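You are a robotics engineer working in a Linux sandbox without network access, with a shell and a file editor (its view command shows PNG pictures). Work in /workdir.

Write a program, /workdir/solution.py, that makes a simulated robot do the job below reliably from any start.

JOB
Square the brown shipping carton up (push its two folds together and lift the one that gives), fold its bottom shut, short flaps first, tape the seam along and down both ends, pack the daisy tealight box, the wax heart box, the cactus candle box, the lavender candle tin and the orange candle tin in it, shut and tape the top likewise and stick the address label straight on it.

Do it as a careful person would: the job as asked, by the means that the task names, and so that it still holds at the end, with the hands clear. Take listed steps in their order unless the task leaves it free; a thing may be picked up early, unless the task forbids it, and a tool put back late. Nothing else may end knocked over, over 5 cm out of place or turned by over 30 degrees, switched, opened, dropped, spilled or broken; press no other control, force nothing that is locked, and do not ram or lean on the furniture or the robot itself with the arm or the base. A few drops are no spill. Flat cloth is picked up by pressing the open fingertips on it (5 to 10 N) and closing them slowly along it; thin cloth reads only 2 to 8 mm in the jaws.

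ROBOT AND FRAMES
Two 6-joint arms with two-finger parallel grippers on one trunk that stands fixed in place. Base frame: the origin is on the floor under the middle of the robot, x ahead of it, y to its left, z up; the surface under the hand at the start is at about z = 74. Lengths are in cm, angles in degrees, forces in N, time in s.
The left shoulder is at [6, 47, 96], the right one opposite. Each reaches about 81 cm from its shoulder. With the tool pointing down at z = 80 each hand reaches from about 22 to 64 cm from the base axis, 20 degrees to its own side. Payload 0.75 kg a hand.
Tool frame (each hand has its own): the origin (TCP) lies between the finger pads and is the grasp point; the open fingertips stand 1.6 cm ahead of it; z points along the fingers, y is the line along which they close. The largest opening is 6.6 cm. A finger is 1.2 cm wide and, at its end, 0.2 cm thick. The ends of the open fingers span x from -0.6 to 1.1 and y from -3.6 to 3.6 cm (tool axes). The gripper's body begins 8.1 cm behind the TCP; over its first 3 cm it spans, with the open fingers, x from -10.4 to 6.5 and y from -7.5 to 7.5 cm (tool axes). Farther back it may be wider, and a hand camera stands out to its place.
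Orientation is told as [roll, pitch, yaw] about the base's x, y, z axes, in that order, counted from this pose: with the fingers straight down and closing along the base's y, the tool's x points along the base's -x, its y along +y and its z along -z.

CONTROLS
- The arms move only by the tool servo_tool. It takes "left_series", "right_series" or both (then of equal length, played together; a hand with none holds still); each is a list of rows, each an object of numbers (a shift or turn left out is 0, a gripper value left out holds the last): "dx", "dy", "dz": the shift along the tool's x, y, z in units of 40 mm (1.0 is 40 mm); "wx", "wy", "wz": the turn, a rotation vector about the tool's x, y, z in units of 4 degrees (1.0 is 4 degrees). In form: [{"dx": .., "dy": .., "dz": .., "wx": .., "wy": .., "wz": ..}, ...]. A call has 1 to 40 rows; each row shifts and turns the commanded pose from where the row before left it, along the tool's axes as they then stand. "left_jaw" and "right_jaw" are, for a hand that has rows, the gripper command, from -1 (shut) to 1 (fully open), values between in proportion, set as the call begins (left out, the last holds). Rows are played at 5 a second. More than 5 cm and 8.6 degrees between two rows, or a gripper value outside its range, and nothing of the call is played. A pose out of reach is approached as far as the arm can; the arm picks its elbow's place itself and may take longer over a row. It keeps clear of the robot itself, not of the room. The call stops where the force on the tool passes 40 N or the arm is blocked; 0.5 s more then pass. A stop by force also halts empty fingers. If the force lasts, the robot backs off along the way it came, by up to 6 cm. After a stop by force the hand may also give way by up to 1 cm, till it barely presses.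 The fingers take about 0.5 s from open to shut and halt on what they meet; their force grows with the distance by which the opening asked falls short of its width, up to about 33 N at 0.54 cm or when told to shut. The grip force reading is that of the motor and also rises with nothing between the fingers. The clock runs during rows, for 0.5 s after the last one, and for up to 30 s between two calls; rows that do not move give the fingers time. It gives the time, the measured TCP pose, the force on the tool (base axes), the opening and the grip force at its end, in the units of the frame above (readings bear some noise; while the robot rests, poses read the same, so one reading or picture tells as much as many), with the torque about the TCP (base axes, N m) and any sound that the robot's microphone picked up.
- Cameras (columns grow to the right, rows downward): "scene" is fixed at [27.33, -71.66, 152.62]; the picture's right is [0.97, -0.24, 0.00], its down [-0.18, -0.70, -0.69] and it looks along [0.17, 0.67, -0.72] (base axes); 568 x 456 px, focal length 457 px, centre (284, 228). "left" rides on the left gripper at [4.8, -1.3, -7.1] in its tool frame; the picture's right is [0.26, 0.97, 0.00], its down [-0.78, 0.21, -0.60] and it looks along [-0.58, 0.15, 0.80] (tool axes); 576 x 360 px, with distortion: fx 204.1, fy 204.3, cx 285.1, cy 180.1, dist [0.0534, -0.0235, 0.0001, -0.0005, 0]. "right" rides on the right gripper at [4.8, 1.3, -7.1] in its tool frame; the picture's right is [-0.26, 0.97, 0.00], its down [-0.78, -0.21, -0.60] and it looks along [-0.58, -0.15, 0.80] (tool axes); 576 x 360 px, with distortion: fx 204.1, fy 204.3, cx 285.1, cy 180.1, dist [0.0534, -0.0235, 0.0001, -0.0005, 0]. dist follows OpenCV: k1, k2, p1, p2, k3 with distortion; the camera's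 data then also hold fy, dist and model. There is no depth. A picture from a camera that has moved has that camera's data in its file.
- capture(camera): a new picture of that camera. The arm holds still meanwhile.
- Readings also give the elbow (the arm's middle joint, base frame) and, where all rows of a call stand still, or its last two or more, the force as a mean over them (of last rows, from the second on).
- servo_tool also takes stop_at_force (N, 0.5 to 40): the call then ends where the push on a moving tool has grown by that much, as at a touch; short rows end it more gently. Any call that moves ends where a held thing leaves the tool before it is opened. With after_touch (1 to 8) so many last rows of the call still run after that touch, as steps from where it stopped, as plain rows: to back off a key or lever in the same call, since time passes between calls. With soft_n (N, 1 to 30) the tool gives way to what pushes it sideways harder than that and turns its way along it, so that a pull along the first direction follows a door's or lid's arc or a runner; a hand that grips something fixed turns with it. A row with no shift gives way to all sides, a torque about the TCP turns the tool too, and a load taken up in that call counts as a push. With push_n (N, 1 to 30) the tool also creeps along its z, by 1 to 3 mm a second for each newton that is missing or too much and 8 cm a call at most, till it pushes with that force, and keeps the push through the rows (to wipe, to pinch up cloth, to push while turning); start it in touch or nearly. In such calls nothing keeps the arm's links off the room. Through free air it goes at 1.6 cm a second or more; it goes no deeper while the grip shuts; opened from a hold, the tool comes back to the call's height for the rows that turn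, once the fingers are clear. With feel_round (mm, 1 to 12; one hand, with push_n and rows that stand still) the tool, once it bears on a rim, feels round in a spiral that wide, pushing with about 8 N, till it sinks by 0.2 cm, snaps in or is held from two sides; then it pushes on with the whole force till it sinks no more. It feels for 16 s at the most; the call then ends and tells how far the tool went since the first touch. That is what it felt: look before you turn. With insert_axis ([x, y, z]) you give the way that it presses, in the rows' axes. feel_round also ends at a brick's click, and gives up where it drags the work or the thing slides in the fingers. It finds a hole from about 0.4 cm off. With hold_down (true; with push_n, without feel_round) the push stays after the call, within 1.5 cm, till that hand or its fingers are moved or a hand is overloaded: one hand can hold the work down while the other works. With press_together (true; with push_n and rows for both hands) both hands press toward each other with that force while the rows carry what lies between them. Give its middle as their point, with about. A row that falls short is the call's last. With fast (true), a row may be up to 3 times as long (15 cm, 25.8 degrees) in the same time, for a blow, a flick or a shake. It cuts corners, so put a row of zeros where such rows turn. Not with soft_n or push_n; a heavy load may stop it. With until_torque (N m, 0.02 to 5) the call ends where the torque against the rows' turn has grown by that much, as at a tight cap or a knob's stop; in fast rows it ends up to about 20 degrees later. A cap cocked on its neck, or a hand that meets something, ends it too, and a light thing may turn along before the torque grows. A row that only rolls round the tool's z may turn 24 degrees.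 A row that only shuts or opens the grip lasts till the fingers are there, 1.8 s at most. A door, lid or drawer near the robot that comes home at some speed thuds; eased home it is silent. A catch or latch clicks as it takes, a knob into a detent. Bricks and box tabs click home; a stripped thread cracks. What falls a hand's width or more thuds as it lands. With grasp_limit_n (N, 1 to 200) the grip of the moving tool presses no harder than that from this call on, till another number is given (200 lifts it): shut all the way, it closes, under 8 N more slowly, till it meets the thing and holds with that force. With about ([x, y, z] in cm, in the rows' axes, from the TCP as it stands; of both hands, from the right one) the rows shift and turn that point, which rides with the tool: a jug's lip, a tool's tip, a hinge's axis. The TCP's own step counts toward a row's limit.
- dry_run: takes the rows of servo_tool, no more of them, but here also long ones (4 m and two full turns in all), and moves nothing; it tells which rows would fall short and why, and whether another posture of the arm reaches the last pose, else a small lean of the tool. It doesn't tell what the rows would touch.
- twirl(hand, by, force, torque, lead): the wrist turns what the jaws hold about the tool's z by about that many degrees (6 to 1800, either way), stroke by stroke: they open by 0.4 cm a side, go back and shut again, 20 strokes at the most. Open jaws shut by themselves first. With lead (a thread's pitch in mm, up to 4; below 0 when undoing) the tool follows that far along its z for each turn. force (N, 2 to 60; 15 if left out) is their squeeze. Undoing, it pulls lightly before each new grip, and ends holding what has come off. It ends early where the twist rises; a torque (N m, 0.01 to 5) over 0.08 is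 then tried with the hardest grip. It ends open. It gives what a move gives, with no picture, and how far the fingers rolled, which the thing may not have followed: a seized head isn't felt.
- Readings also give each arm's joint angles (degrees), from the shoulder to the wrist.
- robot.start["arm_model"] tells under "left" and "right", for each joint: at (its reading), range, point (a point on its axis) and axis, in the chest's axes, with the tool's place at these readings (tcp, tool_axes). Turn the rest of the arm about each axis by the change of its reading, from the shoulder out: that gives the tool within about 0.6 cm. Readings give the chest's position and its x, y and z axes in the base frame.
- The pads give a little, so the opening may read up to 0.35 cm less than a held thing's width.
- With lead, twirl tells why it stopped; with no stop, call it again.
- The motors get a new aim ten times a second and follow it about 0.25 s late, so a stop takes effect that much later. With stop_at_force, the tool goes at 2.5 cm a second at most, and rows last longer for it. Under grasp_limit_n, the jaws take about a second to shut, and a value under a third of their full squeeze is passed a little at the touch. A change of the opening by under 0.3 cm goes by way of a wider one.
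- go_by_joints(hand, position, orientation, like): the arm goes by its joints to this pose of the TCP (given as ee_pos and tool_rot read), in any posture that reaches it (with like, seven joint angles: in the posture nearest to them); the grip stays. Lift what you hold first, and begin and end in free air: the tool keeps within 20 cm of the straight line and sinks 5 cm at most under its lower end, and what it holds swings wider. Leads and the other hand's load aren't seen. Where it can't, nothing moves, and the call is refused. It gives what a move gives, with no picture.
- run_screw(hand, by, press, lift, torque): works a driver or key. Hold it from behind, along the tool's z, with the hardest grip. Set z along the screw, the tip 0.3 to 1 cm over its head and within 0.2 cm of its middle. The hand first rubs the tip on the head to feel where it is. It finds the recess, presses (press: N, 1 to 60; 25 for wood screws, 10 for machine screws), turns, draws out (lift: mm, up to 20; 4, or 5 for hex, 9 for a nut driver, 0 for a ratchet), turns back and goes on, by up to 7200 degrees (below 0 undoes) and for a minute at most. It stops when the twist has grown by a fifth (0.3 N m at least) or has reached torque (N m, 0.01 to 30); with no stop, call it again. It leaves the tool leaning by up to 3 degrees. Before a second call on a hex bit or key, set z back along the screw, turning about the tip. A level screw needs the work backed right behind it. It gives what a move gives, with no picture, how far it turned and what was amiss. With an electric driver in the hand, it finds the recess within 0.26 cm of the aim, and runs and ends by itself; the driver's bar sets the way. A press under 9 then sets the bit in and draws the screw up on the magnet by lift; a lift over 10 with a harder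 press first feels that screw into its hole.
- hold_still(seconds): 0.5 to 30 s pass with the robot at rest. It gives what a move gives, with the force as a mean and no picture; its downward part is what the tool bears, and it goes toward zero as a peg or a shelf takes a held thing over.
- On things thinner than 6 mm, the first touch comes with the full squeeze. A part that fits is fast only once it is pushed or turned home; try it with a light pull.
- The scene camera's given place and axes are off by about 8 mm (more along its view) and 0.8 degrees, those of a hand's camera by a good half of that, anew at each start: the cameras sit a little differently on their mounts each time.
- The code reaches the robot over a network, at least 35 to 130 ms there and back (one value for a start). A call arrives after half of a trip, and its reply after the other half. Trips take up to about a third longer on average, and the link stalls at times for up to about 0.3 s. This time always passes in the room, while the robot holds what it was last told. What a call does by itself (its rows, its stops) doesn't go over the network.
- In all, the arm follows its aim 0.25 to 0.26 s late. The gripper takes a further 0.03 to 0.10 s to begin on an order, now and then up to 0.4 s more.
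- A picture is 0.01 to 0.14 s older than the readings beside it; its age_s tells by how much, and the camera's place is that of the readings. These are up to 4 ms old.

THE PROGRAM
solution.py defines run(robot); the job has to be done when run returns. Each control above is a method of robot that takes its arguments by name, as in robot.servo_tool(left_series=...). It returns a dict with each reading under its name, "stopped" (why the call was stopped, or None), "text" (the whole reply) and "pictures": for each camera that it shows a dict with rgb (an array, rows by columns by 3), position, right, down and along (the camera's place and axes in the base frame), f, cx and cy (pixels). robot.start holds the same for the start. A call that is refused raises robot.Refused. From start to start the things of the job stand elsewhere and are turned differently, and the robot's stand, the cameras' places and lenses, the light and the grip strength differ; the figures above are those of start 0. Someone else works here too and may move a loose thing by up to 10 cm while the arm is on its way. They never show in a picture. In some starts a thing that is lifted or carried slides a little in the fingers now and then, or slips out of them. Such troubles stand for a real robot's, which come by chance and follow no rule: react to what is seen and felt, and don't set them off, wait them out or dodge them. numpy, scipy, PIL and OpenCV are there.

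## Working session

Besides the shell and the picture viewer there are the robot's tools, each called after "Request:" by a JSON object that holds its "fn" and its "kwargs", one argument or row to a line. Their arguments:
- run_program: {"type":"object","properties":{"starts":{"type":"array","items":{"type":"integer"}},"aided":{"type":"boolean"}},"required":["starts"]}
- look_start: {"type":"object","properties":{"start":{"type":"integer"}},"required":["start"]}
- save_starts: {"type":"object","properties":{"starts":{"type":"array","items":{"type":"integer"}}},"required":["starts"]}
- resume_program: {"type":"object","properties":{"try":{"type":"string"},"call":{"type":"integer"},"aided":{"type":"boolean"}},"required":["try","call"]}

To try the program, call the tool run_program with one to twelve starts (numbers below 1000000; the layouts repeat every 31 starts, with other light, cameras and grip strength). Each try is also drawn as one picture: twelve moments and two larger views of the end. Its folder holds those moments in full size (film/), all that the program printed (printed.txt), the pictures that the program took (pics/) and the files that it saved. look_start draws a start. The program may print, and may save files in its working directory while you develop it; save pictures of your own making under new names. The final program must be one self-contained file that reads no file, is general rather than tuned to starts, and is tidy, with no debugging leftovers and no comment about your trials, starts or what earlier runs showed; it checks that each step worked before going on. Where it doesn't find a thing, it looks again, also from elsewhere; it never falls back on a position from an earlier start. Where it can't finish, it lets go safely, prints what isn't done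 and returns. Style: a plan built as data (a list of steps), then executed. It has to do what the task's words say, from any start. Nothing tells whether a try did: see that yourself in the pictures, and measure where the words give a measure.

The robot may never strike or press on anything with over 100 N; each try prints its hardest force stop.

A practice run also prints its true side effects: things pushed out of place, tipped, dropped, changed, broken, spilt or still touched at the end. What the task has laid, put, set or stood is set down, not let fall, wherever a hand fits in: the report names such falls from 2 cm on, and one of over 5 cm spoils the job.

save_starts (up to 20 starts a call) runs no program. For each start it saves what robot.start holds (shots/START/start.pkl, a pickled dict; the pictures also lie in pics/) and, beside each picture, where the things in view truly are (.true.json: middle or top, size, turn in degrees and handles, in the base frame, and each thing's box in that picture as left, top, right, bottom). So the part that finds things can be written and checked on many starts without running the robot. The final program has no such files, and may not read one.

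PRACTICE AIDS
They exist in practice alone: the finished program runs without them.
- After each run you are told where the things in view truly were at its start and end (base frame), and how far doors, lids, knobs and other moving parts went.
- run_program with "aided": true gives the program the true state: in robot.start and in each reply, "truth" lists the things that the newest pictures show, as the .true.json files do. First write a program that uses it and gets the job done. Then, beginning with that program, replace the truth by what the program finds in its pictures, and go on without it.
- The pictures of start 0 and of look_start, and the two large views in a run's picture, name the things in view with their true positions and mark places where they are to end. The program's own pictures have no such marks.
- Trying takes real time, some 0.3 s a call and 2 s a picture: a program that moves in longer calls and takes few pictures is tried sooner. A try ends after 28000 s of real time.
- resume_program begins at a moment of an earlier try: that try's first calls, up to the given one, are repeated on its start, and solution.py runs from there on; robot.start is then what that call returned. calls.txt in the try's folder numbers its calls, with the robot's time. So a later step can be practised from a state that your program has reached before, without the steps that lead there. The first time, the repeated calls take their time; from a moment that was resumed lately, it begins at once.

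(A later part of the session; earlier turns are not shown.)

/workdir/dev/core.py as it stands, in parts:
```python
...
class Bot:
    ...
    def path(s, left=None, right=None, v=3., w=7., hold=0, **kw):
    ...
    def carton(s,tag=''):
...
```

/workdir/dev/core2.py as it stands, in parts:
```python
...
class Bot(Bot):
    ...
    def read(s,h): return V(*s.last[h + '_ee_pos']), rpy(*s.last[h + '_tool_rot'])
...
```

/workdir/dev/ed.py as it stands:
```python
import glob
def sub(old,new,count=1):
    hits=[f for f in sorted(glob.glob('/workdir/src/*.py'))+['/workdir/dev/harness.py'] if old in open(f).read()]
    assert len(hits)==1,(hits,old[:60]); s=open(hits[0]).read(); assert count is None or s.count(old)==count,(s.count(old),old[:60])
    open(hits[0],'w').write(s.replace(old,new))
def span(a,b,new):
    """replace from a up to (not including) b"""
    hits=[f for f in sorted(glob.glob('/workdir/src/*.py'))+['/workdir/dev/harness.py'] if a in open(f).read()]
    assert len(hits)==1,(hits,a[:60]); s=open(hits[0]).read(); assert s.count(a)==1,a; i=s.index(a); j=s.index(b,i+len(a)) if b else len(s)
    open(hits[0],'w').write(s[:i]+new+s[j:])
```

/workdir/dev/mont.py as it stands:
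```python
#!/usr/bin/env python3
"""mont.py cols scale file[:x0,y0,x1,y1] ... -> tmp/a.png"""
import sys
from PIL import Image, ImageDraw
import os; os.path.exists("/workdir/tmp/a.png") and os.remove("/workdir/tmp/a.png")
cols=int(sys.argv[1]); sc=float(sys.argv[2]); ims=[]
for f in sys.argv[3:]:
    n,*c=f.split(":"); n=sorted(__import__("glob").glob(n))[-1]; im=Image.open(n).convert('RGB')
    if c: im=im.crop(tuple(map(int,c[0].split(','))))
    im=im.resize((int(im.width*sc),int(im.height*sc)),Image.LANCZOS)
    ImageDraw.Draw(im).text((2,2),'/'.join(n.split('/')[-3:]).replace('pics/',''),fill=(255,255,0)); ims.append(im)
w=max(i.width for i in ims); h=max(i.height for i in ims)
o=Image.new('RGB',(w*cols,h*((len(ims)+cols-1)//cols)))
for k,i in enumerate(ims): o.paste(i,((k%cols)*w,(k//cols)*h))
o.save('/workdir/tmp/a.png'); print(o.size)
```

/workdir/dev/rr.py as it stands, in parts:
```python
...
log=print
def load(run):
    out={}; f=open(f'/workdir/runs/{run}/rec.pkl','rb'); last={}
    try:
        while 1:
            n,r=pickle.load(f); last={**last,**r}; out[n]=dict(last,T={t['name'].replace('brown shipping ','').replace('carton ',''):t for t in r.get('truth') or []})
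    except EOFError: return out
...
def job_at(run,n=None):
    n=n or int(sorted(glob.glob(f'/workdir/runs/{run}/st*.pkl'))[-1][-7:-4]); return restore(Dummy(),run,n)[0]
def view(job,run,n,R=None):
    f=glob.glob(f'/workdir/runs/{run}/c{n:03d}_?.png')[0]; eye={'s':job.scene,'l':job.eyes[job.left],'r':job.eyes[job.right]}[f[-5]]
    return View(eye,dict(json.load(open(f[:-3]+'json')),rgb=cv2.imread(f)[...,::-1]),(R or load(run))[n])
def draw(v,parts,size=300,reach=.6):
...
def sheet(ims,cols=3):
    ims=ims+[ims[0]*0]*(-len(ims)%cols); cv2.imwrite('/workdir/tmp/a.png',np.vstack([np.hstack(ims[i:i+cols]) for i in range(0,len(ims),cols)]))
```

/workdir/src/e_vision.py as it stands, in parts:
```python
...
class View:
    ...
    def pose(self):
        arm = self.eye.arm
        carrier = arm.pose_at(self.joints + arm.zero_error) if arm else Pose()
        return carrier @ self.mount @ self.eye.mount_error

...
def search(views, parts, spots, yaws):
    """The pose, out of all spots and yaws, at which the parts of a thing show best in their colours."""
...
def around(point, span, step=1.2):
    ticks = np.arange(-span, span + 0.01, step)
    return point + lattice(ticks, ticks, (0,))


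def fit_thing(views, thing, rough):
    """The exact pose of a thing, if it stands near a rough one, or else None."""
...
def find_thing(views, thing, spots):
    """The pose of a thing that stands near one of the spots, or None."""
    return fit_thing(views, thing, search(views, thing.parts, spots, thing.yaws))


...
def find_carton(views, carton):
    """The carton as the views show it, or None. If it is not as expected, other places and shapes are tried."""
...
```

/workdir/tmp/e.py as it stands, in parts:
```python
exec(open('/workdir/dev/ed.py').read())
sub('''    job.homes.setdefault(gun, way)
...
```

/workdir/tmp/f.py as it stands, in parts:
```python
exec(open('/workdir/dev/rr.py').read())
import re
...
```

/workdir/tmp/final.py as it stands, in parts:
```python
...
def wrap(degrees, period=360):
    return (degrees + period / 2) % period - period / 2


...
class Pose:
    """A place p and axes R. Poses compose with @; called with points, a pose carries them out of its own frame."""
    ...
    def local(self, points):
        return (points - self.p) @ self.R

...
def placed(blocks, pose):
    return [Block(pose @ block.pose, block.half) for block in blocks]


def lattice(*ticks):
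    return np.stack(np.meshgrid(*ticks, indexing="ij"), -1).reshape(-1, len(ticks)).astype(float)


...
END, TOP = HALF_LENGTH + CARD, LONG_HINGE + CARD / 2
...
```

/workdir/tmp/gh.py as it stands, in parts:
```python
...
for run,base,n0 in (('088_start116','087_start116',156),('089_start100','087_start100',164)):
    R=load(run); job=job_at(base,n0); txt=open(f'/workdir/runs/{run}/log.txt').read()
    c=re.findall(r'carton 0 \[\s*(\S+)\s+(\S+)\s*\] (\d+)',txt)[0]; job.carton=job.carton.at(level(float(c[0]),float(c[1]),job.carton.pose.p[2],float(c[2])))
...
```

```bash
cd /workdir && sed -n 225,358p src/i_goods.py; grep -n "def find_thing" -B45 -A40 src/e_vision.py
```

```text
    body.settle(right, above, 0.3, speed=8)
    body.move(right, behind, home, above)
    body.move(right, *descent, high, speed=8)
    body.anchor(right)
    good.pose = good.pose.shifted(way)
    return True


def pack(job, index, berth):
    good = job.goods[index]
    if not job.carton.surrounds(good.pose.p):
        job.rest(job.left)
        if best_grasp(job, job.right, good, berth.leans)[0] < 0.5:
            hand_over(job, good, berth.leans)
        lower_in(job, good, berth, pick_up(job, job.right, good, berth.leans))
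    for attempt in range(3):
        if not push_home(job, good, berth) and attempt:
            break
        job.find(good, job.survey_carton())
        log('   packed at', job.carton.pose.local(good.pose.p))
        dbg(job, ('good', good, job.right, 'truly', 0), False)
        if not job.carton.surrounds(good.pose.p):
            raise Trouble(f"the {good.name} is not in the carton")
    good.pose = None
    job.wanted.remove(good)


PINCH = Pose((0.25, 0, FINGERTIP), np.c_[Z, X, Y])  # the label's axes at the fingertips, in the tool frame
PINCH_TO_MIDDLE, LABEL_DROOP = 3.9, 12
LABEL_END = vec(-4, 4.1, TOP)  # where the label's far end goes on the carton


def take_label(job):
    """Pinch the label's free end with the left hand and draw it off the feeder, unless an earlier try has done so."""
    body, left, feeder, label = job.body, job.left, job.feeder, job.label
    job.rest(job.right)
    job.face(left, feeder.pose.p, 12)
    views = job.look(left)
    if left in job.held and not find_thing(views, feeder, around(feeder.pose.p, 6)):
        return
    job.find(feeder, views)
    left.load = left.load[:0]
    swings, pitches = lattice((0, 6, -6, 12, -12, 18, -18), (35, 27, 20)).T
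    options = feeder.pose.R @ turn(Z, swings) @ turn(Y, pitches) @ PINCH.R.T
    ease = np.min([left.comfort(*left.solve(feeder.pose(spot), options)) for spot in ((-5, 0, 1), (-10, 0, 10))], 0)
    axes = options[(np.minimum(ease, 1) - np.abs(swings) / 30 + pitches / 40).argmax()]

    def pinch(x, z):
        return fingertip_at(feeder.pose(x - PINCH_TO_MIDDLE, 0, z), axes)

    body.travel(left, pinch(-3.6, 0.6), job.obstacles(), 3)
    body.settle(left, pinch(-2.8, 0.2))
    job.confirm(feeder, left)
    body.move(left, pinch(0, -0.1), speed=3)
    body.set_jaws(left, 0, 0.8)
    body.move(left, pinch(-1.1, 1), pinch(-3.1, 4), pinch(-5.1, 9), speed=3)
    body.anchor(left)
    left.load = np.array([(0, 0, 5, 4), (0, 0, 9, 4)])
    dbg(job, 'label up')
    job.held[left], job.homes[label], job.wanted = label, [pinch(-5.1, 9), pinch(0, 0.5)], []


def label_in_hand(job):
    """Picture the label over the carton; returns the change of the tool's pose that makes up for how it is pinched."""
    pinch = job.body.tool(job.left) @ PINCH
    askew = level(0, 0, 0, job.feeder.pose.yaw - (job.homes[job.label][-1] @ PINCH).yaw)

    def model(x):
        pose = pinch @ nudged(askew, x) @ Pose(R=turn(Y, LABEL_DROOP + x[3])) @ Pose(PINCH_TO_MIDDLE * X)
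        return [(placed(blocks, pose), paint) for blocks, paint in job.label.parts]

    views = []
    for swerve in (0, 40, 40, 40):
        job.face(job.right, pinch(PINCH_TO_MIDDLE, 0, 0), 14, swerve)
        views += job.look(job.right, scene=not views)
        x, doubt, matched = refine(views, model, (0.7, 0.7, 10, 8), (3, 2, 1.2, 0.7, 0.5))
        log('   label in hand', x, doubt, round(matched, 2))
        if swerve and matched > 0.35 and doubt[2] < 1.5:
            job.carton = find_carton(views, job.carton) or job.carton
            return PINCH @ (PINCH @ nudged(askew, x)).inverse()
    raise Trouble("the label is not to be seen in the hand")


def dab(job, x, height=0.0, force=0.0):
    """The waypoint at which the right hand's fingertips press on the label, some way from its far end."""
    pose = job.carton.pose
    axes = min((pose.R @ axes_along(0.7 * X - Z, side * Y) for side in SIDES),
               key=lambda option: abs(job.right.solve(pose(LABEL_END), option)[0][5]))
    return touch(pose(LABEL_END + (x, 0, height)), Z, axes, force)


def lay_label(job):
    """Lay the label along the carton beside the seam, far end first; the right hand holds it while the left lets go."""
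    body, left, right = job.body, job.left, job.right

    def laying(point, pitch):
        return job.carton.pose @ fingertip_at(point, axes_along(-cos(pitch) * X - sin(pitch) * Z, Z))

    def holding(pitch, angle, height=0.0):
        return laying(LABEL_END + 9.5 * vec(cos(angle), 0, sin(angle)) + height * Z, pitch) @ amends

    body.travel(left, laying(vec(2, 0, TOP + 11), 40), job.obstacles())
    amends = label_in_hand(job)
    pitch = max((40, 35, 30), key=lambda option: min(left.comfort_at(holding(option, option + 15, 3.2)), 0.6))
    body.settle(left, holding(pitch, pitch + 15, 3.2))
    body.travel(right, dab(job, -7, 4).pose, job.obstacles(), 4.5)
    job.confirm_carton()
    dbg(job, 'label over', False)
    body.move(left, *(holding(pitch, angle) for angle in np.linspace(pitch + 15, 4, 5)), speed=3)
    body.move(right, dab(job, 1.7, 2), dab(job, 1.7), dab(job, 1.7, force=8))
    dbg(job, 'label laid')
    way_out = [left.pose.shifted(job.carton.pose.R @ way) for way in (vec(4, 0, 1.5), vec(12, 0, 6))]
    release(job, left, *way_out, opening=1, speed=2)
    body.move(right, dab(job, 1.7, 2))
    body.anchor(right)


def press_label(job):
    """Press the label on all along, and see that it lies straight and wholly on the carton's top."""
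    body, right = job.body, job.right
    body.travel(right, dab(job, 4.4, 2).pose, job.obstacles(), 4.5)
    for x in (4.4, 7.1, 9.8):
        body.move(right, dab(job, x, 1.5), dab(job, x), dab(job, x, force=8))
        body.move(right, dab(job, x, 2))
    body.anchor(right)
    views, pose = job.survey_carton(), job.carton.pose
    seen = find_thing(views, replace(job.label, yaws=pose.yaw + np.arange(-18, 19, 6)), around(pose(0, 0, TOP), 6))
    log('   label', seen and (pose.local(seen.p), round(wrap(seen.yaw - pose.yaw, 180), 1)))
    dbg(job, ('good', job.label, job.right, 'truly', 0), False)
    on_top = seen and job.carton.surrounds(seen(core_of(job.label.bulk))).all()
    if not on_top or abs(wrap(seen.yaw - pose.yaw, 180)) > 5:
        raise Trouble("the label does not lie straight on the top")


151-    Returns x, its remaining uncertainty, and the share of the visible outline that was found where it should be.
152-    """
153-    x, spread = np.zeros(len(spread)), vec(*spread)
154-    for reach in reaches:
155-        outlines = [[Outline(view, blocks, paint, reach) for view in views] for blocks, paint in model(x * spread)]
156-
157-        def misfit(guess):
158-            marks = [marks_on(blocks) for blocks, _ in model(guess * spread)]
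159-            return np.concatenate([outline.misfit(points) for part, points in zip(outlines, marks) for outline in part])
160-
161-        errors = misfit(x)
162-        slopes = np.array([(misfit(x + 0.01 * nudge) - errors) * 100 for nudge in np.eye(len(x))]).T
163-        step = np.zeros(len(x))
164-        for tolerance in reach * vec(1, 0.6, 0.4, 0.3, 0.3):
165-            weighted = slopes.T / (1 + ((errors + slopes @ step) / tolerance) ** 2) ** 2 / 0.3 ** 2
166-            certainty = weighted @ slopes + np.eye(len(x))
167-            step = -np.linalg.solve(certainty, weighted @ errors + x)
168-        x = x + step
169-    matched = (np.abs(misfit(x)) < 0.35).sum() / max(sum(outline.expected for part in outlines for outline in part), 12)
170-    return x * spread, np.sqrt(np.diag(np.linalg.inv(certainty))) * spread, matched
171-
172-
173-def nudged(pose, x):
174-    """A pose shifted on the table by x[0] and x[1] and turned by x[2]."""
175-    return Pose(pose.p + (x[0], x[1], 0), turn(Z, x[2]) @ pose.R)
176-
177-
178-def around(point, span, step=1.2):
179-    ticks = np.arange(-span, span + 0.01, step)
180-    return point + lattice(ticks, ticks, (0,))
181-
182-
183-def fit_thing(views, thing, rough):
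184-    """The exact pose of a thing, if it stands near a rough one, or else None."""
185-    def model(x):
186-        return [(placed(blocks, nudged(rough, x)), paint) for blocks, paint in thing.parts]
187-
188-    x, doubt, matched = refine(views, model, (2, 2, 15 * (len(thing.yaws) > 1)))
189-    pose = nudged(rough, x)
190-    votes = [np.array([view.votes(paint, pose(core_of(blocks))) for view in views]) for blocks, paint in thing.parts]
191-    shown = np.mean([(part > 0).any(0).sum() / max(part.any(0).sum(), 0.6 * part.shape[1]) for part in votes])
192-    log('   find', thing.name[:6], pose.p[:2].round(1), round(pose.yaw), doubt, round(matched, 2), round(shown, 2))
193-    return pose if matched > 0.45 and doubt[:2].max() < 0.35 and shown > 0.7 else None
194-
195-
196:def find_thing(views, thing, spots):
197-    """The pose of a thing that stands near one of the spots, or None."""
198-    return fit_thing(views, thing, search(views, thing.parts, spots, thing.yaws))
199-
200-
201-def fit_carton(views, carton, span):
202-    """How well a carton shows within a span of where it is expected, and its place, skew and flaps there."""
203-    pose = carton.pose
204-    if span:
205-        parts = [(carton.at(Pose(R=pose.R)).blocks(), CARD_BROWN)]
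206-        pose = search(views, parts, around(pose.p, span, 1.5), range(-30, 31, 6)) @ Pose(R=pose.R)
207-    loose = max(carton.upper + carton.lower) < 60
208-
209-    def shaped(x):
210-        return carton.at(nudged(pose, x), skew=carton.skew + x[3], upper=tuple(carton.upper + x[4:])).resting()
211-
212-    flaps = [carton.standing * (2 if angle > 85 else 5) for angle in carton.upper]
213-    x, doubt, matched = refine(views, lambda x: [(shaped(x).blocks(), CARD_BROWN)],
214-                               (2, 2, 6, 10 * (loose and carton.skew < 85), *flaps), (3, 2, 1.2, 0.7, 0.5))
215-    log('   carton', span, shaped(x).pose.p[:2].round(1), round(shaped(x).pose.yaw), round(shaped(x).skew), np.round(shaped(x).upper), doubt[:2].max().round(2), round(matched, 2))
216-    return matched * (doubt[:2].max() < 0.3 and doubt[2] < 1.5), shaped(x)
217-
218-
219-def other_shapes(carton):
220-    """How else the empty carton may have come to lie or stand."""
221-    if max(carton.upper + carton.lower) > 20:
222-        return [carton.rolled(90)] if carton.taped and carton.lower == STRAIGHT else []
223-    heading = level(*carton.pose.p, carton.pose.yaw)
224-    return [Carton(heading @ Pose(R=turn(X, roll)), skew).resting()
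225-            for roll, skews in ((-90, (88, 72, 50, 25, 0)), (0, (22, 0))) for skew in skews]
226-
227-
228-def find_carton(views, carton):
229-    """The carton as the views show it, or None. If it is not as expected, other places and shapes are tried."""
230-    fits = [fit_carton(views, carton, 0)]
231-    if fits[0][0] < 0.7:
232-        fits += [fit_carton(views, shape, 15) for shape in (carton, *other_shapes(carton))]
233-    matched, found = max(fits, key=lambda fit: fit[0])
234-    return found if matched > 0.55 else None
235-
236-
```

```bash
cd /workdir && ls runs/097_start137 | tail -30; python3 dev/mont.py 2 1.3 runs/097_start137/c67[0-9]_*.png
```

```text
pics
printed.txt
rec.pkl
solution.py
st035.pkl
st044.pkl
st058.pkl
st077.pkl
st096.pkl
st113.pkl
st125.pkl
st144.pkl
st188.pkl
st195.pkl
st206.pkl
st250.pkl
st281.pkl
st332.pkl
st382.pkl
st426.pkl
st470.pkl
st512.pkl
st534.pkl
st547.pkl
st567.pkl
st611.pkl
st618.pkl
st629.pkl
st641.pkl
st660.pkl
(1496, 1776)
```

View /workdir/tmp/a.png

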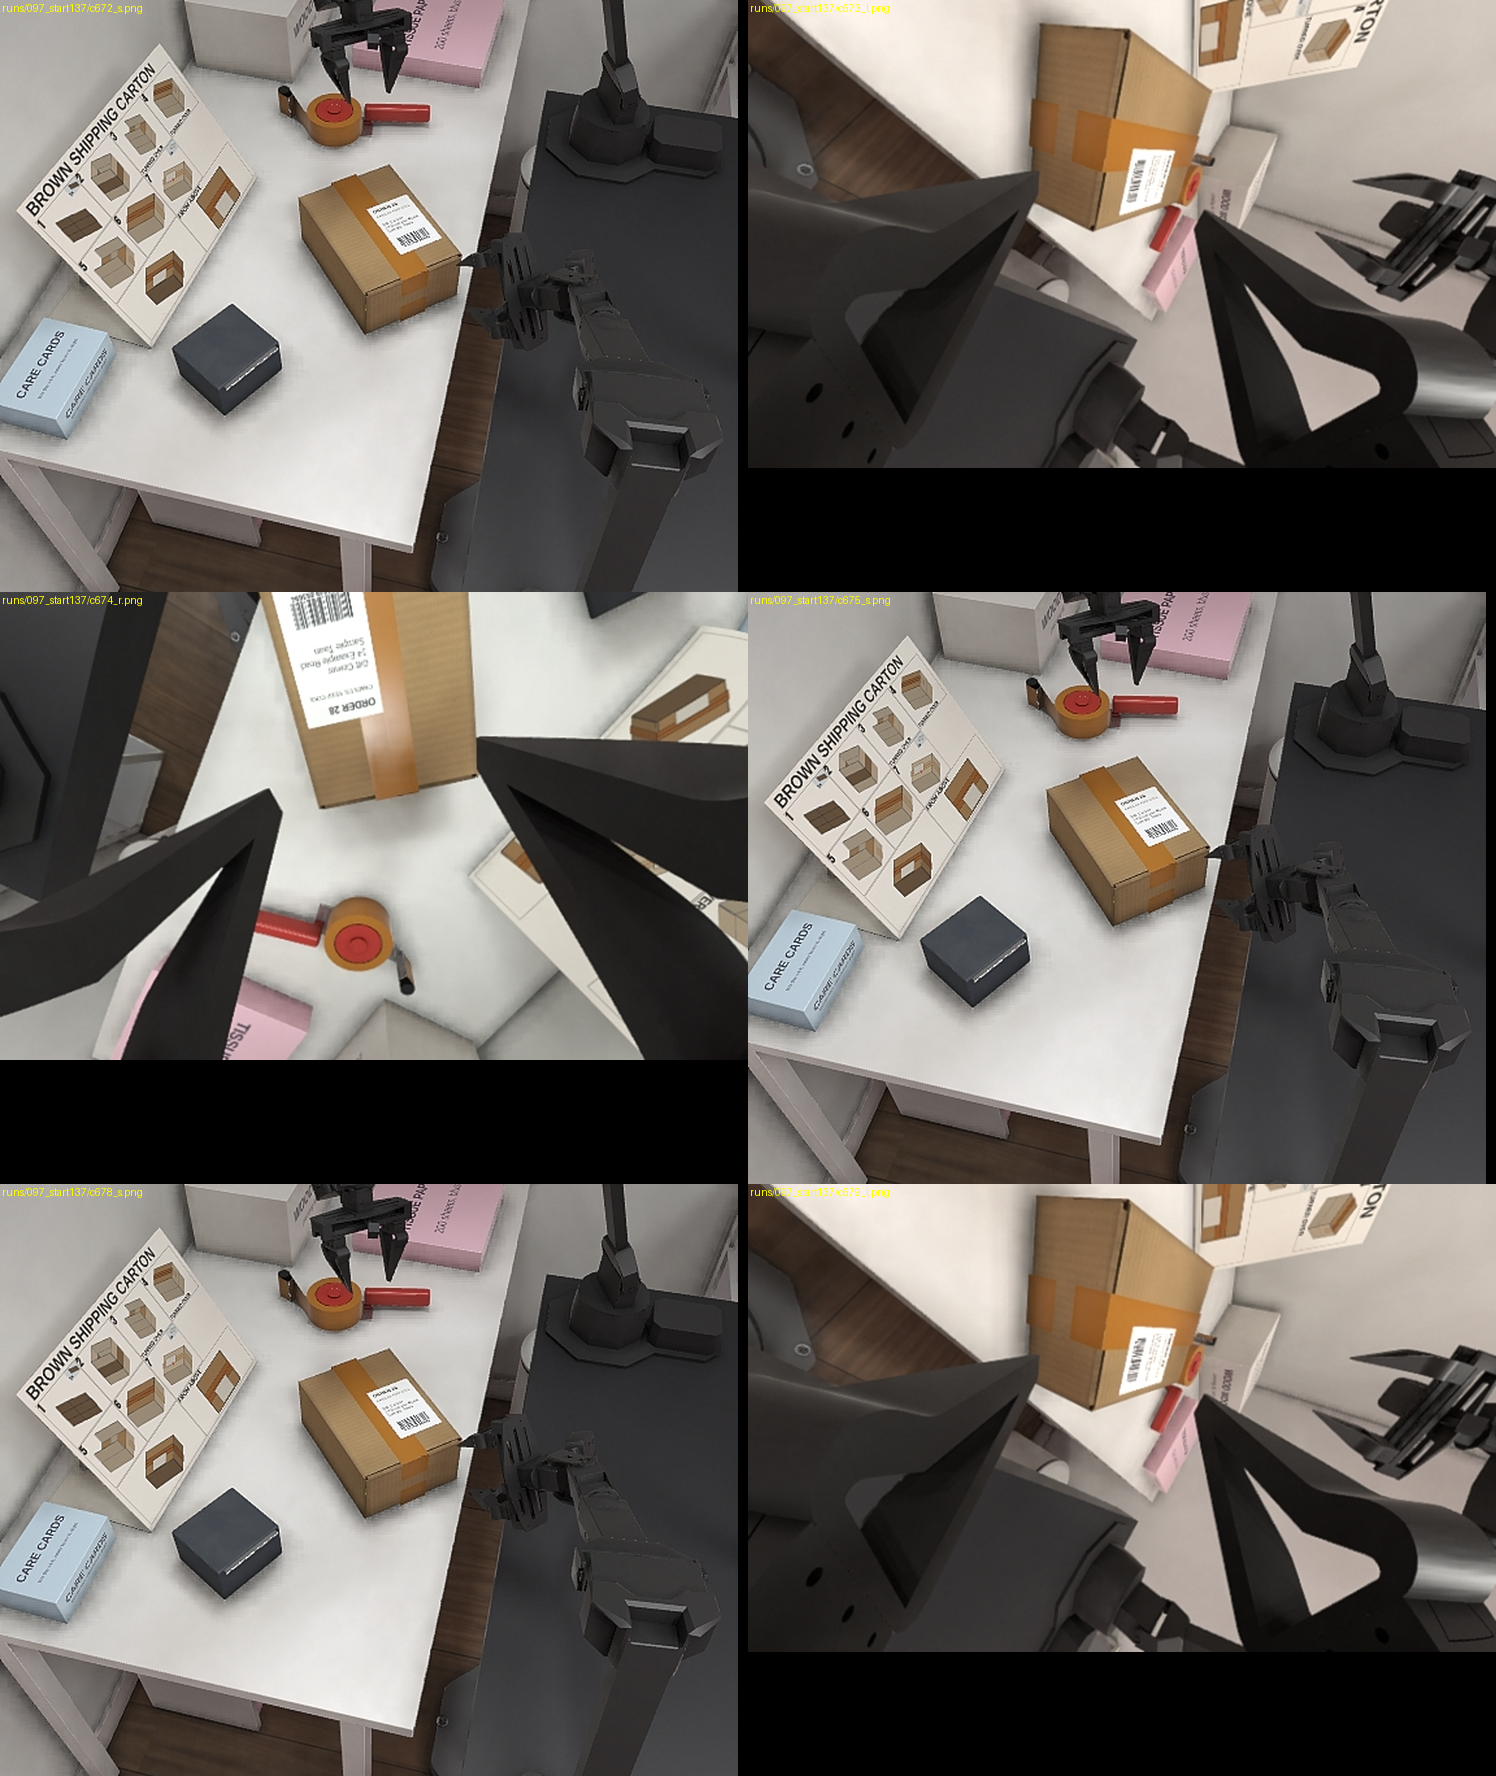

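```bash
cd /workdir && sed -n 1,75p src/d_things.py; sed -n 1,150p src/e_vision.py
```

```text
# ---------------------------------------------------------------------------------------------------------------------
# The things of the job
# ---------------------------------------------------------------------------------------------------------------------

CARD, FLAP = 0.35, 8.5
HALF_LENGTH, HALF_WIDTH = 12.0, 8.5  # inside the carton
SHORT_HINGE, LONG_HINGE = 4.7, 5.05  # half the heights of the walls
END, TOP = HALF_LENGTH + CARD, LONG_HINGE + CARD / 2
FLOOR = 0.65  # the height of the carton's floor above the table
STRAIGHT, CLOSED = (0, 0, 0, 0), (90, 90, 90, 90)
SET = 0.6  # creases spring back to this share of the farthest that they have been bent
TABLE_TOP = Block(Pose((0, 0, TABLE - 50)), (200, 200, 50))
PLATFORM = Block(Pose((0, 0, 70)), (20, 70, 13.3))


@dataclass(frozen=True)
class Tint:
    """A colour: its hues, and the saturations at which it begins, is full and ends.

    Like all paints, it gives for each pixel of a view how much of that pixel it covers.
    """
    hues: tuple
    faintest: float
    full: float
    deepest: float = 1.1

    def __call__(self, view):
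        fits = (((view.hue - self.hues[0]) % 360 < self.hues[1] - self.hues[0])
                & (view.saturation < self.deepest) & (view.value > 0.2))
        return fits * np.clip((view.saturation - self.faintest) / (self.full - self.faintest), 0, 1)


@dataclass(frozen=True)
class Filled:
    """A paint together with the print and labels that it surrounds."""
    paint: object

    def __call__(self, view):
        share = np.float32(self.paint(view))
        patches = np.uint8(cv2.GaussianBlur(share, (0, 0), 0.8) > 0.55)
        groups = cv2.connectedComponents(cv2.dilate(patches, np.ones((9, 9))))[1][patches > 0]
        pixels = np.int32(np.argwhere(patches)[:, ::-1])
        for group in np.flatnonzero(np.bincount(groups) > 20):
            cv2.fillConvexPoly(share, cv2.convexHull(pixels[groups == group]), 1)
        return share


def slate(view):
    return view.bluish * np.clip((0.7 - view.value) / 0.3, 0, 1) * (view.saturation < 0.3)


def paper(view):
    share = np.clip((view.value - 0.45) / 0.4, 0, 1) * np.clip((0.3 - view.saturation) / 0.2, 0, 1)
    return cv2.morphologyEx(share, cv2.MORPH_CLOSE, np.ones((5, 5)))


def orange(view):
    """Deeper than the card's brown and, in shade, redder than card and tape; or paled by glare close to that."""
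    deep = np.float32(Tint((15, 38), 0.47, 0.55)(view) * ((view.value > 0.9) | (view.hue < 20.5 + 10 * view.value)))
    glare = (view.value > 0.85) & (cv2.dilate(deep, np.ones((25, 25))) > 0.9)
    return np.maximum(deep, glare * Tint((15, 30.5), 0.1, 0.2)(view))


CARD_BROWN = Tint((28.5, 42), 0.12, 0.31, 0.58)
GUN_RED = Tint((-14, 14), 0.19, 0.5)


def cuboid(length, width, height, middle=(0, 0, 0)):
    return [Block(Pose(middle), (length / 2, width / 2, height / 2))]


def drum(radius, height, middle=(0, 0, 0)):
    half = (radius * cos(7), radius * sin(15), height / 2)
    return [Block(level(*middle, yaw), half) for yaw in range(0, 180, 30)]

# ---------------------------------------------------------------------------------------------------------------------
# Seeing
# ---------------------------------------------------------------------------------------------------------------------

class Eye:
    """A camera, with what has been learned about how it sits on its mount and about its colour cast."""

    def __init__(self, name, arm=None):
        self.name, self.arm = name, arm
        self.mount_error = Pose()
        self.casts = []


class View:
    """One picture, white-balanced on its brightest parts."""

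    def __init__(self, eye, picture, reading):
        self.eye = eye
        self.focal = vec(picture["f"], picture.get("fy", picture["f"]))
        self.centre = vec(picture["cx"], picture["cy"]) - 0.5
        self.distortion = picture.get("dist", (0, 0))[:2]
        self.mount = Pose(picture["position"], axes_along(vec(*picture["along"]), vec(*picture["down"])))
        if eye.arm:
            self.joints = np.delete(reading[f"{eye.name}_joint angles"], 2)
            self.mount = Arm(eye.name).pose_at(self.joints).inverse() @ self.mount
        rgb = cv2.GaussianBlur(np.float32(picture["rgb"]), (0, 0), 0.7)
        some = rgb[::4, ::4].reshape(-1, 3)
        ranked = some[np.argsort(some.min(1))]
        white = np.median(ranked[int(0.86 * len(some)):int(0.96 * len(some))], 0) + 1
        eye.casts.append(white / white.mean())
        rgb /= np.median(eye.casts, 0) * max(white.mean(), 150)
        self.hue, self.saturation, self.value = cv2.split(cv2.cvtColor(rgb, cv2.COLOR_RGB2HSV))
        dark = np.float32(self.value < 0.48)
        blueness = cv2.blur((rgb[..., 2] - rgb[..., 0]) * dark, (7, 7)) / (cv2.blur(self.value * dark, (7, 7)) + 0.02)
        self.bluish = cv2.dilate(np.uint8(blueness > 0.06), np.ones((5, 5)))
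        dull = np.uint8(dark * (cv2.blur(self.saturation * self.value, (3, 3)) < 0.04) * (1 - self.bluish))
        self.hidden = cv2.dilate(cv2.morphologyEx(dull, cv2.MORPH_OPEN, np.ones((4, 4))), np.ones((5, 5)))
        self.painted, self.screens = {}, []

    def past(self, screens):
        """The same view, taking what lies behind some blocks as hidden."""
        view = copy.copy(self)
        view.screens = screens
        return view

    def in_sight(self, points):
        eye = self.pose.p
        return ~np.any([block.pierced(eye, points, 0.98) for block in self.screens], 0)

    @property
    def pose(self):
        arm = self.eye.arm
        carrier = arm.pose_at(self.joints + arm.zero_error) if arm else Pose()
        return carrier @ self.mount @ self.eye.mount_error

    def project(self, points):
        seen = self.pose.local(points)
        flat = seen[..., :2] / np.maximum(seen[..., 2:], 0.01)
        squared = np.minimum((flat ** 2).sum(-1, keepdims=True), 3.2)
        return self.centre + self.focal * flat * (1 + self.distortion[0] * squared + self.distortion[1] * squared ** 2)

    def share_of(self, paint):
        if paint not in self.painted:
            self.painted[paint] = cv2.GaussianBlur(np.float32(paint(self)), (0, 0), 0.8)
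        return self.painted[paint]

    def votes(self, paint, points):
        """1 where points show in a colour, -1 where they do not, 0 where they are hidden or out of the picture."""
        share = self.share_of(paint)
        ballot = np.where(self.hidden & (share < 0.5), 0, 2 * share - 1)
        return sample(ballot, self.project(points), order=0) * self.in_sight(points)


def sample(image, pixels, order=1, outside=0):
    return map_coordinates(image, [pixels[..., 1], pixels[..., 0]], order=order, cval=outside)


def core_of(blocks):
    """A few points spread through the inside of blocks."""
    return np.concatenate([block.pose(lattice(*((-0.8, 0, 0.8) if half > 1.7 else (0,) for half in block.half))
                                      * block.half) for block in blocks])


def search(views, parts, spots, yaws):
    """The pose, out of all spots and yaws, at which the parts of a thing show best in their colours."""
    promise = sum(view.votes(parts[0][1], spots) for view in views)
    spots = spots[(promise > 0) | (np.arange(len(spots)) == promise.argmax())]
    scores = np.zeros((len(yaws), len(spots)))
    for blocks, paint in parts:
        points = core_of(blocks)
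        for view in views:
            for score, yaw in zip(scores, yaws):
                score += view.votes(paint, spots[:, None] + points @ turn(Z, yaw).T).mean(1)
    yaw, spot = np.unravel_index(scores.argmax(), scores.shape)
    return level(*spots[spot], yaws[yaw])


@functools.lru_cache(maxsize=None)
def edge_marks(half):
    """Points along the edges of a block, and the directions of these edges."""
    points, directions = [], []
    for axis in np.flatnonzero(np.array(half) > 0.5):
        count = int(np.clip(3 * half[axis], 2, 14))
        ticks = [np.linspace(-1, 1, 2 * count + 1)[1::2] if other == axis else SIDES for other in range(3)]
        points.append(lattice(*ticks) * half)
        directions.append(np.tile(np.eye(3)[axis], (4 * count, 1)))
    return np.concatenate(points), np.concatenate(directions)


def marks_on(blocks):
    return np.concatenate([block.pose(edge_marks(block.half)[0]) for block in blocks])


class Outline:
    """The marks on the outline of some blocks in a view, each matched with the nearby edge of their colour."""

    def __init__(self, view, blocks, paint, reach):
        self.view, camera = view, view.pose
        points = marks_on(blocks)
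        directions = np.concatenate([edge_marks(block.half)[1] @ block.pose.R.T for block in blocks])
        across = unit(np.cross(directions, points - camera.p))
        probes = points + vec(-0.6, -0.03, 0.03, 0.6)[:, None, None] * across
        covered = np.any([block.pierced(camera.p, probes) for block in blocks], 0)
        outward = 1.0 * (covered[1] & ~covered[2:].any(0)) - (covered[2] & ~covered[:2].any(0))
        pixels = view.project(points)
        index = np.flatnonzero((outward != 0) & (sample(view.hidden, pixels, 0, 1) == 0) & view.in_sight(points))
        points, pixels = points[index], pixels[index]
        normals = unit((view.project(points + 0.01 * directions[index]) - pixels)[:, ::-1] * (1, -1))
        scales = ((view.project(points + 0.01 * (outward[:, None] * across)[index]) - pixels) * normals).sum(1) * 100
        normals, scales = normals * np.sign(scales)[:, None], np.abs(scales)
        steps = np.linspace(-1, 1, 41) * np.maximum(reach * scales, 3)[:, None]
        line = pixels[:, None] + steps[..., None] * normals[:, None]
        blur = (np.maximum(steps[:, -1] / 12, 1.8)[:, None] * normals)[:, None]
        drop = sample(view.share_of(paint), line - blur) - sample(view.share_of(paint), line + blur)
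        drop *= sample(view.hidden, line + blur, 0, 1) == 0
        best = (drop * (1 - 0.4 * np.abs(np.linspace(-1, 1, 41)))).argmax(1)
        peak = np.maximum(drop - 0.3, 0) * (np.abs(steps - steps[np.arange(len(best)), best, None])
                                            <= np.maximum(steps[:, -1:] / 8, 3))
        found = peak.max(1, initial=0) > 0.1
        edges = (line * peak[..., None]).sum(1)[found] / peak.sum(1)[found, None]
        self.expected = len(index)
        self.index, self.edges, self.gauge = index[found], edges, (normals / scales[:, None])[found]

    def misfit(self, marks):
        return ((self.view.project(marks[self.index]) - self.edges) * self.gauge).sum(1)


def refine(views, model, spread, reaches=(2, 1.2, 0.7, 0.5)):
    """Fit outlines to the pictures. model(x) gives painted parts; x is thought to lie within about spread of zero.
```

```bash
cd /workdir && cat dev/rr.py | head -70; grep -n "def survey_carton" -A22 src/f_job.py; grep -n "label" src/d_things.py src/f_job.py; grep -h -B1 "^   label [\(N]" runs/09[5-7]_*/printed.txt | grep "find addres" | cut -c1-120
```

```text
"""offline helpers: load(run) -> dict n->reading ; job_at(run,n)"""
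import sys,os,glob,pickle; sys.dont_write_bytecode=True
os.makedirs('/workdir/tmp/off',exist_ok=True); os.chdir('/workdir/tmp/off')
for f in sorted(glob.glob('/workdir/src/*.py'))+['/workdir/dev/harness.py']: exec(compile(open(f).read(),f,'exec'))
log=print
def load(run):
    out={}; f=open(f'/workdir/runs/{run}/rec.pkl','rb'); last={}
    try:
        while 1:
            n,r=pickle.load(f); last={**last,**r}; out[n]=dict(last,T={t['name'].replace('brown shipping ','').replace('carton ',''):t for t in r.get('truth') or []})
    except EOFError: return out
class Dummy: Refused=KeyError
def job_at(run,n=None):
    n=n or int(sorted(glob.glob(f'/workdir/runs/{run}/st*.pkl'))[-1][-7:-4]); return restore(Dummy(),run,n)[0]
def view(job,run,n,R=None):
    f=glob.glob(f'/workdir/runs/{run}/c{n:03d}_?.png')[0]; eye={'s':job.scene,'l':job.eyes[job.left],'r':job.eyes[job.right]}[f[-5]]
    return View(eye,dict(json.load(open(f[:-3]+'json')),rgb=cv2.imread(f)[...,::-1]),(R or load(run))[n])
def draw(v,parts,size=300,reach=.6):
    hsv=cv2.merge([v.hue,v.saturation,v.value]); im=np.clip(cv2.cvtColor(hsv,cv2.COLOR_HSV2BGR)*215,0,255)
    m=np.dstack([v.hidden*120.,v.share_of(parts[0][1])*255,v.share_of(parts[0][1])*255]); P=np.concatenate([v.project(marks_on(b)) for b,_ in parts])
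    P=np.clip(P,0,im.shape[1::-1]); c=(P.min(0)+P.max(0))/2; k=size/((P.max(0)-P.min(0)).max()*1.2+20); A=np.c_[np.eye(2)*k,size/2-c*k]
    im,m=[cv2.warpAffine(np.uint8(i),A,(size,size)) for i in(im,m)]
    for b,p in parts:
        o=Outline(v,b,p,reach)
        for q in v.project(marks_on(b)): cv2.circle(im,tuple(np.int32(np.clip(q*k+A[:,2],-9,9999)).tolist()),0,(255,0,0),-1)
        for q in o.edges: cv2.circle(m,tuple(np.int32(q*k+A[:,2]).tolist()),1,(0,0,255),-1)
    return np.hstack([im,m])
def sheet(ims,cols=3):
    ims=ims+[ims[0]*0]*(-len(ims)%cols); cv2.imwrite('/workdir/tmp/a.png',np.vstack([np.hstack(ims[i:i+cols]) for i in range(0,len(ims),cols)]))
120:    def survey_carton(self, swerve=0, outward=0.0):
121-        """Step back from the carton and measure it with all cameras: from above, or from out beyond its ends."""
122-        for change in (swerve, 50, 50):
123-            for arm in self.body.arms:
124-                pose = self.carton.pose
125-                self.face(arm, pose(-4 * arm.sign, 0, 0), 26, change, Z - outward * arm.sign * pose.R[:, 0])
126-            views = self.look(*self.body.arms)
127-            if carton := find_carton(views, self.carton):
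128-                self.carton = carton
129-                return views
130-        raise Trouble("the carton is not to be seen in the shape that it should have")
131-
132-    def confirm_carton(self):
133-        """A last look, past the hands that are about to touch it, to see that the carton is still in its place."""
134-        views, expected = self.look(*self.body.arms), self.carton.pose
135-        carton = find_carton(views, self.carton)
136-        if not carton:
137-            matched, carton = fit_carton(views, self.carton, 0)
138-            if matched < 0.2:
139-                raise Trouble("the carton is not to be seen")
140-        if np.linalg.norm(carton.pose.p - expected.p) > 1.2 or angle_between(carton.pose.R, expected.R) > 5:
141-            self.carton = carton
142-            raise Trouble("the carton has been moved")
src/d_things.py:35:    """A paint together with the print and labels that it surrounds."""
src/d_things.py:116:def address_label():
src/d_things.py:117:    return Thing("address label", [(cuboid(11.4, 7.6, 0.02), paper)], cuboid(11.4, 7.6, 0.1), 0, range(0, 180, 6))
src/d_things.py:120:def label_feeder():
src/d_things.py:121:    """With the origin in the middle of the label, whose end at -x stands free."""
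src/d_things.py:122:    body, under_label = cuboid(10.7, 11.8, 7.4, (3, 0, -3.8)), cuboid(11.4, 7.6, 7.6, (0, 0, -3.75))
src/d_things.py:123:    return Thing("label feeder", [(body, Filled(slate)), *address_label().parts], body + under_label, 7.5,
src/f_job.py:19:        self.gun, self.feeder, self.label, self.goods = tape_gun(), label_feeder(), address_label(), goods()
src/f_job.py:188:    """Find the tape gun, the label feeder and the goods."""
```

```bash
cd /workdir && grep -h -A1 "find addres" runs/09[5-7]_*/printed.txt | grep -v '^--' | paste - - | cut -c1-150; cat > tmp/x.py <<'E'
exec(open('/workdir/dev/rr.py').read())
run='097_start137'; R=load(run); job=job_at(run,660)
vs=[view(job,run,n,R) for n in (672,673,674)]
job.carton=find_carton(vs,job.carton); pose=job.carton.pose
lab=replace(job.label, yaws=pose.yaw + np.arange(-18, 19, 6))
r=search(vs,lab.parts,around(pose(0,0,TOP),6),lab.yaws); print(pose.local(r.p), r.yaw-pose.yaw)
fit_thing(vs,lab,r)
for v in vs: fit_thing([v],lab,r)
true=pose@Pose((1.5,3.6,TOP))
fit_thing(vs,lab,true)
sheet([draw(v,[(placed(b,p),pt) for b,pt in lab.parts]) for p in (r,true) for v in vs])
E
python3 tmp/x.py
```

```text
   carton 0 [ 40.6 -16.6] 131 0 [90. 90. 90. 90.] 0.06 0.9
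[1.25 6.88 5.22] -5.999999999999986
   find addres [ 33.  -20.9] 129 [0.24 0.13 3.08] 0.2 1.0
   find addres [ 36.6 -17.7] 132 [0.07 0.08 0.98] 0.72 1.0
   find addres [ 32.6 -22.8] 134 [0.37 0.45 4.56] 0.26 1.0
   find addres [ 32.6 -21.2] 130 [0.39 0.36 9.45] 0.11 1.0
   find addres [ 36.6 -17.8] 132 [0.04 0.04 0.58] 0.79 1.0
```

View /workdir/tmp/a.png

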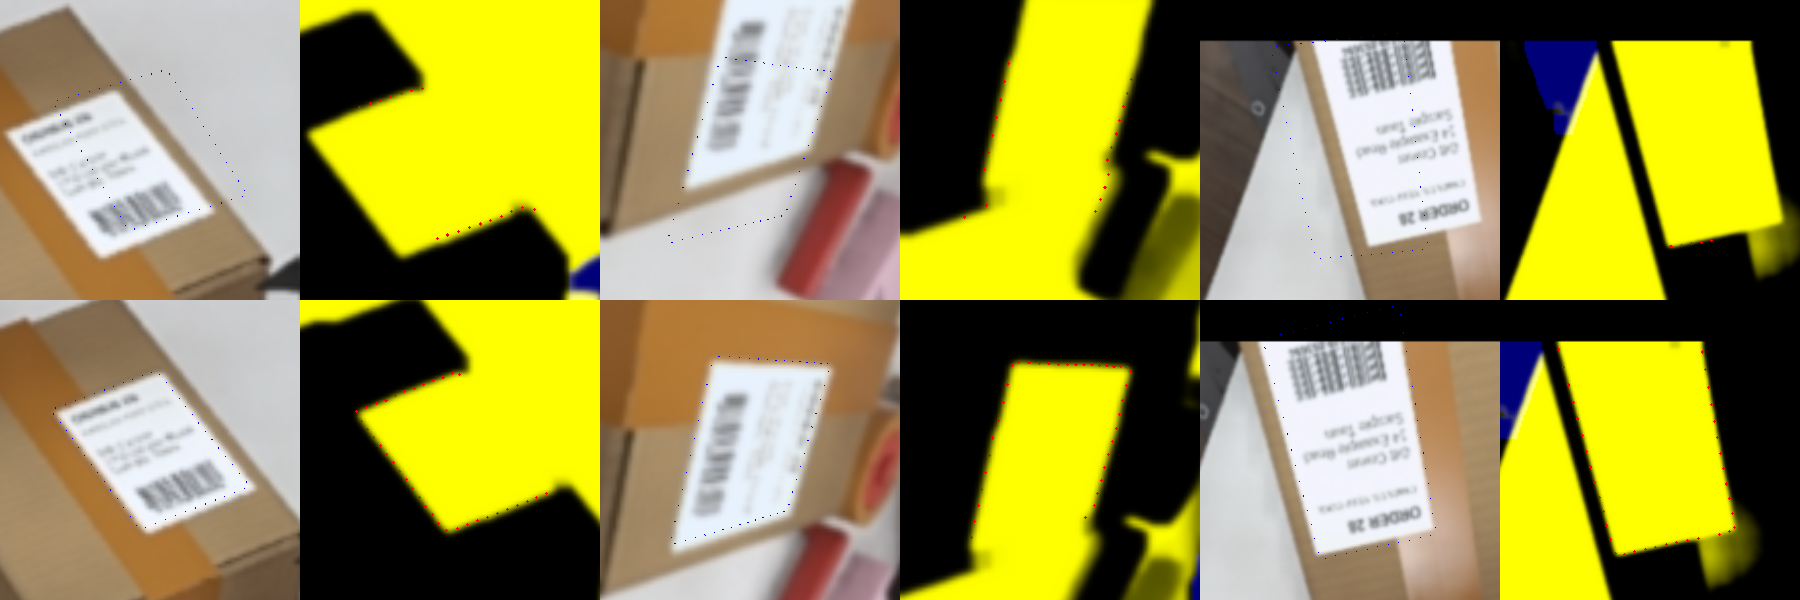

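```bash
cd /workdir && cat > tmp/x.py <<'E'
exec(open('/workdir/dev/ed.py').read())
sub("""    seen = find_thing(views, replace(job.label, yaws=pose.yaw + np.arange(-18, 19, 6)), around(pose(0, 0, TOP), 6))
""","""    spots = pose(lattice(range(-6, 7), range(-4, 5), (TOP,)))
    seen = find_thing(views, replace(job.label, yaws=pose.yaw + np.arange(-18, 19, 6)), spots)
""")
E
python3 tmp/x.py; cat > tmp/x.py <<'E'
exec(open('/workdir/dev/rr.py').read())
import re
from multiprocessing import Pool
def one(run):
    global log
    out=[]; log=lambda *a: out.append(' '.join(map(str,a)))
    try:
        txt=open(f'/workdir/runs/{run}/log.txt').read()
    except Exception as e: return run+str(e)
    m=re.search(r'#(\d+) truly addres.*in carton (\[.*?\]) yaw (\S+)',txt)
    if not m: return run+' none'
    n=int(m[1]); R=load(run); job=job_at(run)
    vs=[view(job,run,k,R) for k in (n-2,n-1,n)]
    job.carton=find_carton(vs,job.carton); pose=job.carton.pose
    spots = pose(lattice(range(-6, 7), range(-4, 5), (TOP,)))
    seen = find_thing(vs, replace(job.label, yaws=pose.yaw + np.arange(-18, 19, 6)), spots)
    return f"{run} {out[-1][15:]} {seen and (pose.local(seen.p).round(1), round(wrap(seen.yaw - pose.yaw, 180), 1))} true {m[2]} {m[3]}"
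for l in Pool(4).map(one,sorted(os.path.basename(p) for p in glob.glob('/workdir/runs/09[5-7]_*'))): print(l)
E
ls runs/097_start137 | grep -v '^c[0-9]\|^st'; python3 tmp/x.py
```

```text
calls.txt
film
film.png
log.txt
pics
printed.txt
rec.pkl
solution.py
095_start109 [ 36.  -18.4] 131 [0.05 0.05 0.59] 0.81 1.0 (array([1.8, 3.9, 5.2]), np.float64(-0.1)) true [2.2 3.3 5.3] 89
095_start111 [ 35.9 -18.1] 130 [0.04 0.04 0.53] 0.86 1.0 (array([2. , 4. , 5.2]), np.float64(-0.8)) true [2.3 3.7 5.3] 90
095_start112 [ 35.7 -18.2] 131 [0.04 0.04 0.49] 0.92 1.0 (array([1.8, 4.1, 5.2]), np.float64(0.3)) true [1.3 3.9 5.3] 89
095_start113 [ 36.2 -18.4] 130 [0.04 0.04 0.48] 1.0 1.0 (array([1.4, 3.7, 5.2]), np.float64(-1.3)) true [1.4 4.3 5.3] 89
095_start114 [ 35.6 -18.5] 131 [0.04 0.04 0.53] 0.8 1.0 (array([1.9, 4.1, 5.2]), np.float64(-0.2)) true [1.8 3.8 5.3] 90
095_start115 [ 36.2 -18.2] 131 [0.04 0.04 0.56] 0.86 1.0 (array([1.9, 3.9, 5.2]), np.float64(0.0)) true [1.9 3.4 5.3] 90
095_start117 [ 35.9 -18. ] 131 [0.04 0.04 0.51] 0.92 1.0 (array([1.9, 4. , 5.2]), np.float64(0.1)) true [2.  3.9 5.3] 90
095_start118 [ 36.6 -18.4] 131 [0.04 0.04 0.51] 0.94 1.0 (array([1.5, 3.7, 5.2]), np.float64(-0.5)) true [1.2 3.8 5.3] 89
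096_start121 [ 35.6 -18.2] 132 [0.03 0.03 0.47] 0.89 1.0 (array([2. , 4. , 5.2]), np.float64(-0.1)) true [1.7 4.2 5.3] -90
096_start122 [ 35.8 -18.1] 131 [0.04 0.04 0.48] 0.93 1.0 (array([1.9, 4. , 5.2]), np.float64(-0.5)) true [2.  3.9 5.3] 90
096_start123 [ 35.8 -18.2] 130 [0.03 0.04 0.49] 0.87 1.0 (array([2. , 4.3, 5.2]), np.float64(-1.0)) true [1.8 3.8 5.3] 89
096_start124 [ 36.1 -18. ] 129 [0.04 0.04 0.5 ] 0.88 1.0 (array([1.8, 4.1, 5.2]), np.float64(-1.7)) true [1.8 4.  5.3] 89
096_start125 [ 36.1 -18.5] 132 [0.04 0.04 0.48] 0.89 1.0 (array([1.6, 4. , 5.2]), np.float64(0.6)) true [1.3 4.  5.3] -90
096_start126 none
096_start150 [ 36.2 -18.3] 132 [0.03 0.04 0.49] 0.93 1.0 (array([1.8, 4. , 5.2]), np.float64(0.5)) true [1.9 4.  5.3] -90
096_start151 [ 36.3 -18.2] 131 [0.03 0.03 0.47] 0.92 1.0 (array([1.5, 3.9, 5.2]), np.float64(-0.6)) true [1.9 4.1 5.3] 89
097_start127 [ 36.1 -18.3] 132 [0.03 0.03 0.45] 0.91 1.0 (array([1.9, 4. , 5.2]), np.float64(0.4)) true [1.8 4.5 5.3] -89
097_start128 [ 36.1 -18.6] 130 [0.03 0.04 0.48] 0.9 1.0 (array([1.8, 4.1, 5.2]), np.float64(-0.7)) true [1.8 3.9 5.3] 89
097_start129 [ 36.  -18.2] 132 [0.04 0.04 0.5 ] 0.91 1.0 (array([1.9, 4. , 5.2]), np.float64(0.5)) true [2.  3.3 5.3] -90
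097_start130 [ 36.  -18.4] 133 [0.03 0.03 0.48] 0.89 1.0 (array([1.8, 3.8, 5.2]), np.float64(0.9)) true [1.2 3.8 5.3] -90
097_start131 [ 36. -18.] 131 [0.04 0.04 0.5 ] 0.9 1.0 (array([1.8, 4. , 5.2]), np.float64(-0.0)) true [1.4 4.3 5.3] 90
097_start132 [ 36.4 -18. ] 132 [0.04 0.04 0.5 ] 0.91 1.0 (array([1.7, 3.7, 5.2]), np.float64(0.2)) true [2.2 4.5 5.3] -90
097_start133 [ 36.2 -18.3] 133 [0.04 0.05 0.55] 0.91 1.0 (array([1.8, 3.9, 5.2]), np.float64(0.6)) true [2.2 4.2 5.3] 90
097_start134 [ 36.3 -18.1] 131 [0.04 0.04 0.51] 0.88 1.0 (array([1.7, 4. , 5.2]), np.float64(0.0)) true [1.8 3.6 5.3] 90
097_start135 [ 36.1 -18.3] 133 [0.04 0.04 0.51] 0.89 1.0 (array([1.7, 4. , 5.2]), np.float64(0.5)) true [2.  4.8 5.3] 90
097_start136 [ 36.3 -18.3] 129 [0.04 0.05 0.56] 0.84 1.0 (array([1.6, 4.1, 5.2]), np.float64(-0.3)) true [1.7 3.7 5.3] 90
097_start137 [ 36.6 -17.8] 132 [0.04 0.04 0.58] 0.79 1.0 (array([1.7, 3.8, 5.2]), np.float64(0.7)) true [1.5 3.6 5.3] -89
097_start138 [ 36.2 -17.6] 130 [0.04 0.04 0.51] 0.88 1.0 (array([1.9, 4. , 5.2]), np.float64(-0.2)) true [2.6 3.5 5.3] -89
```

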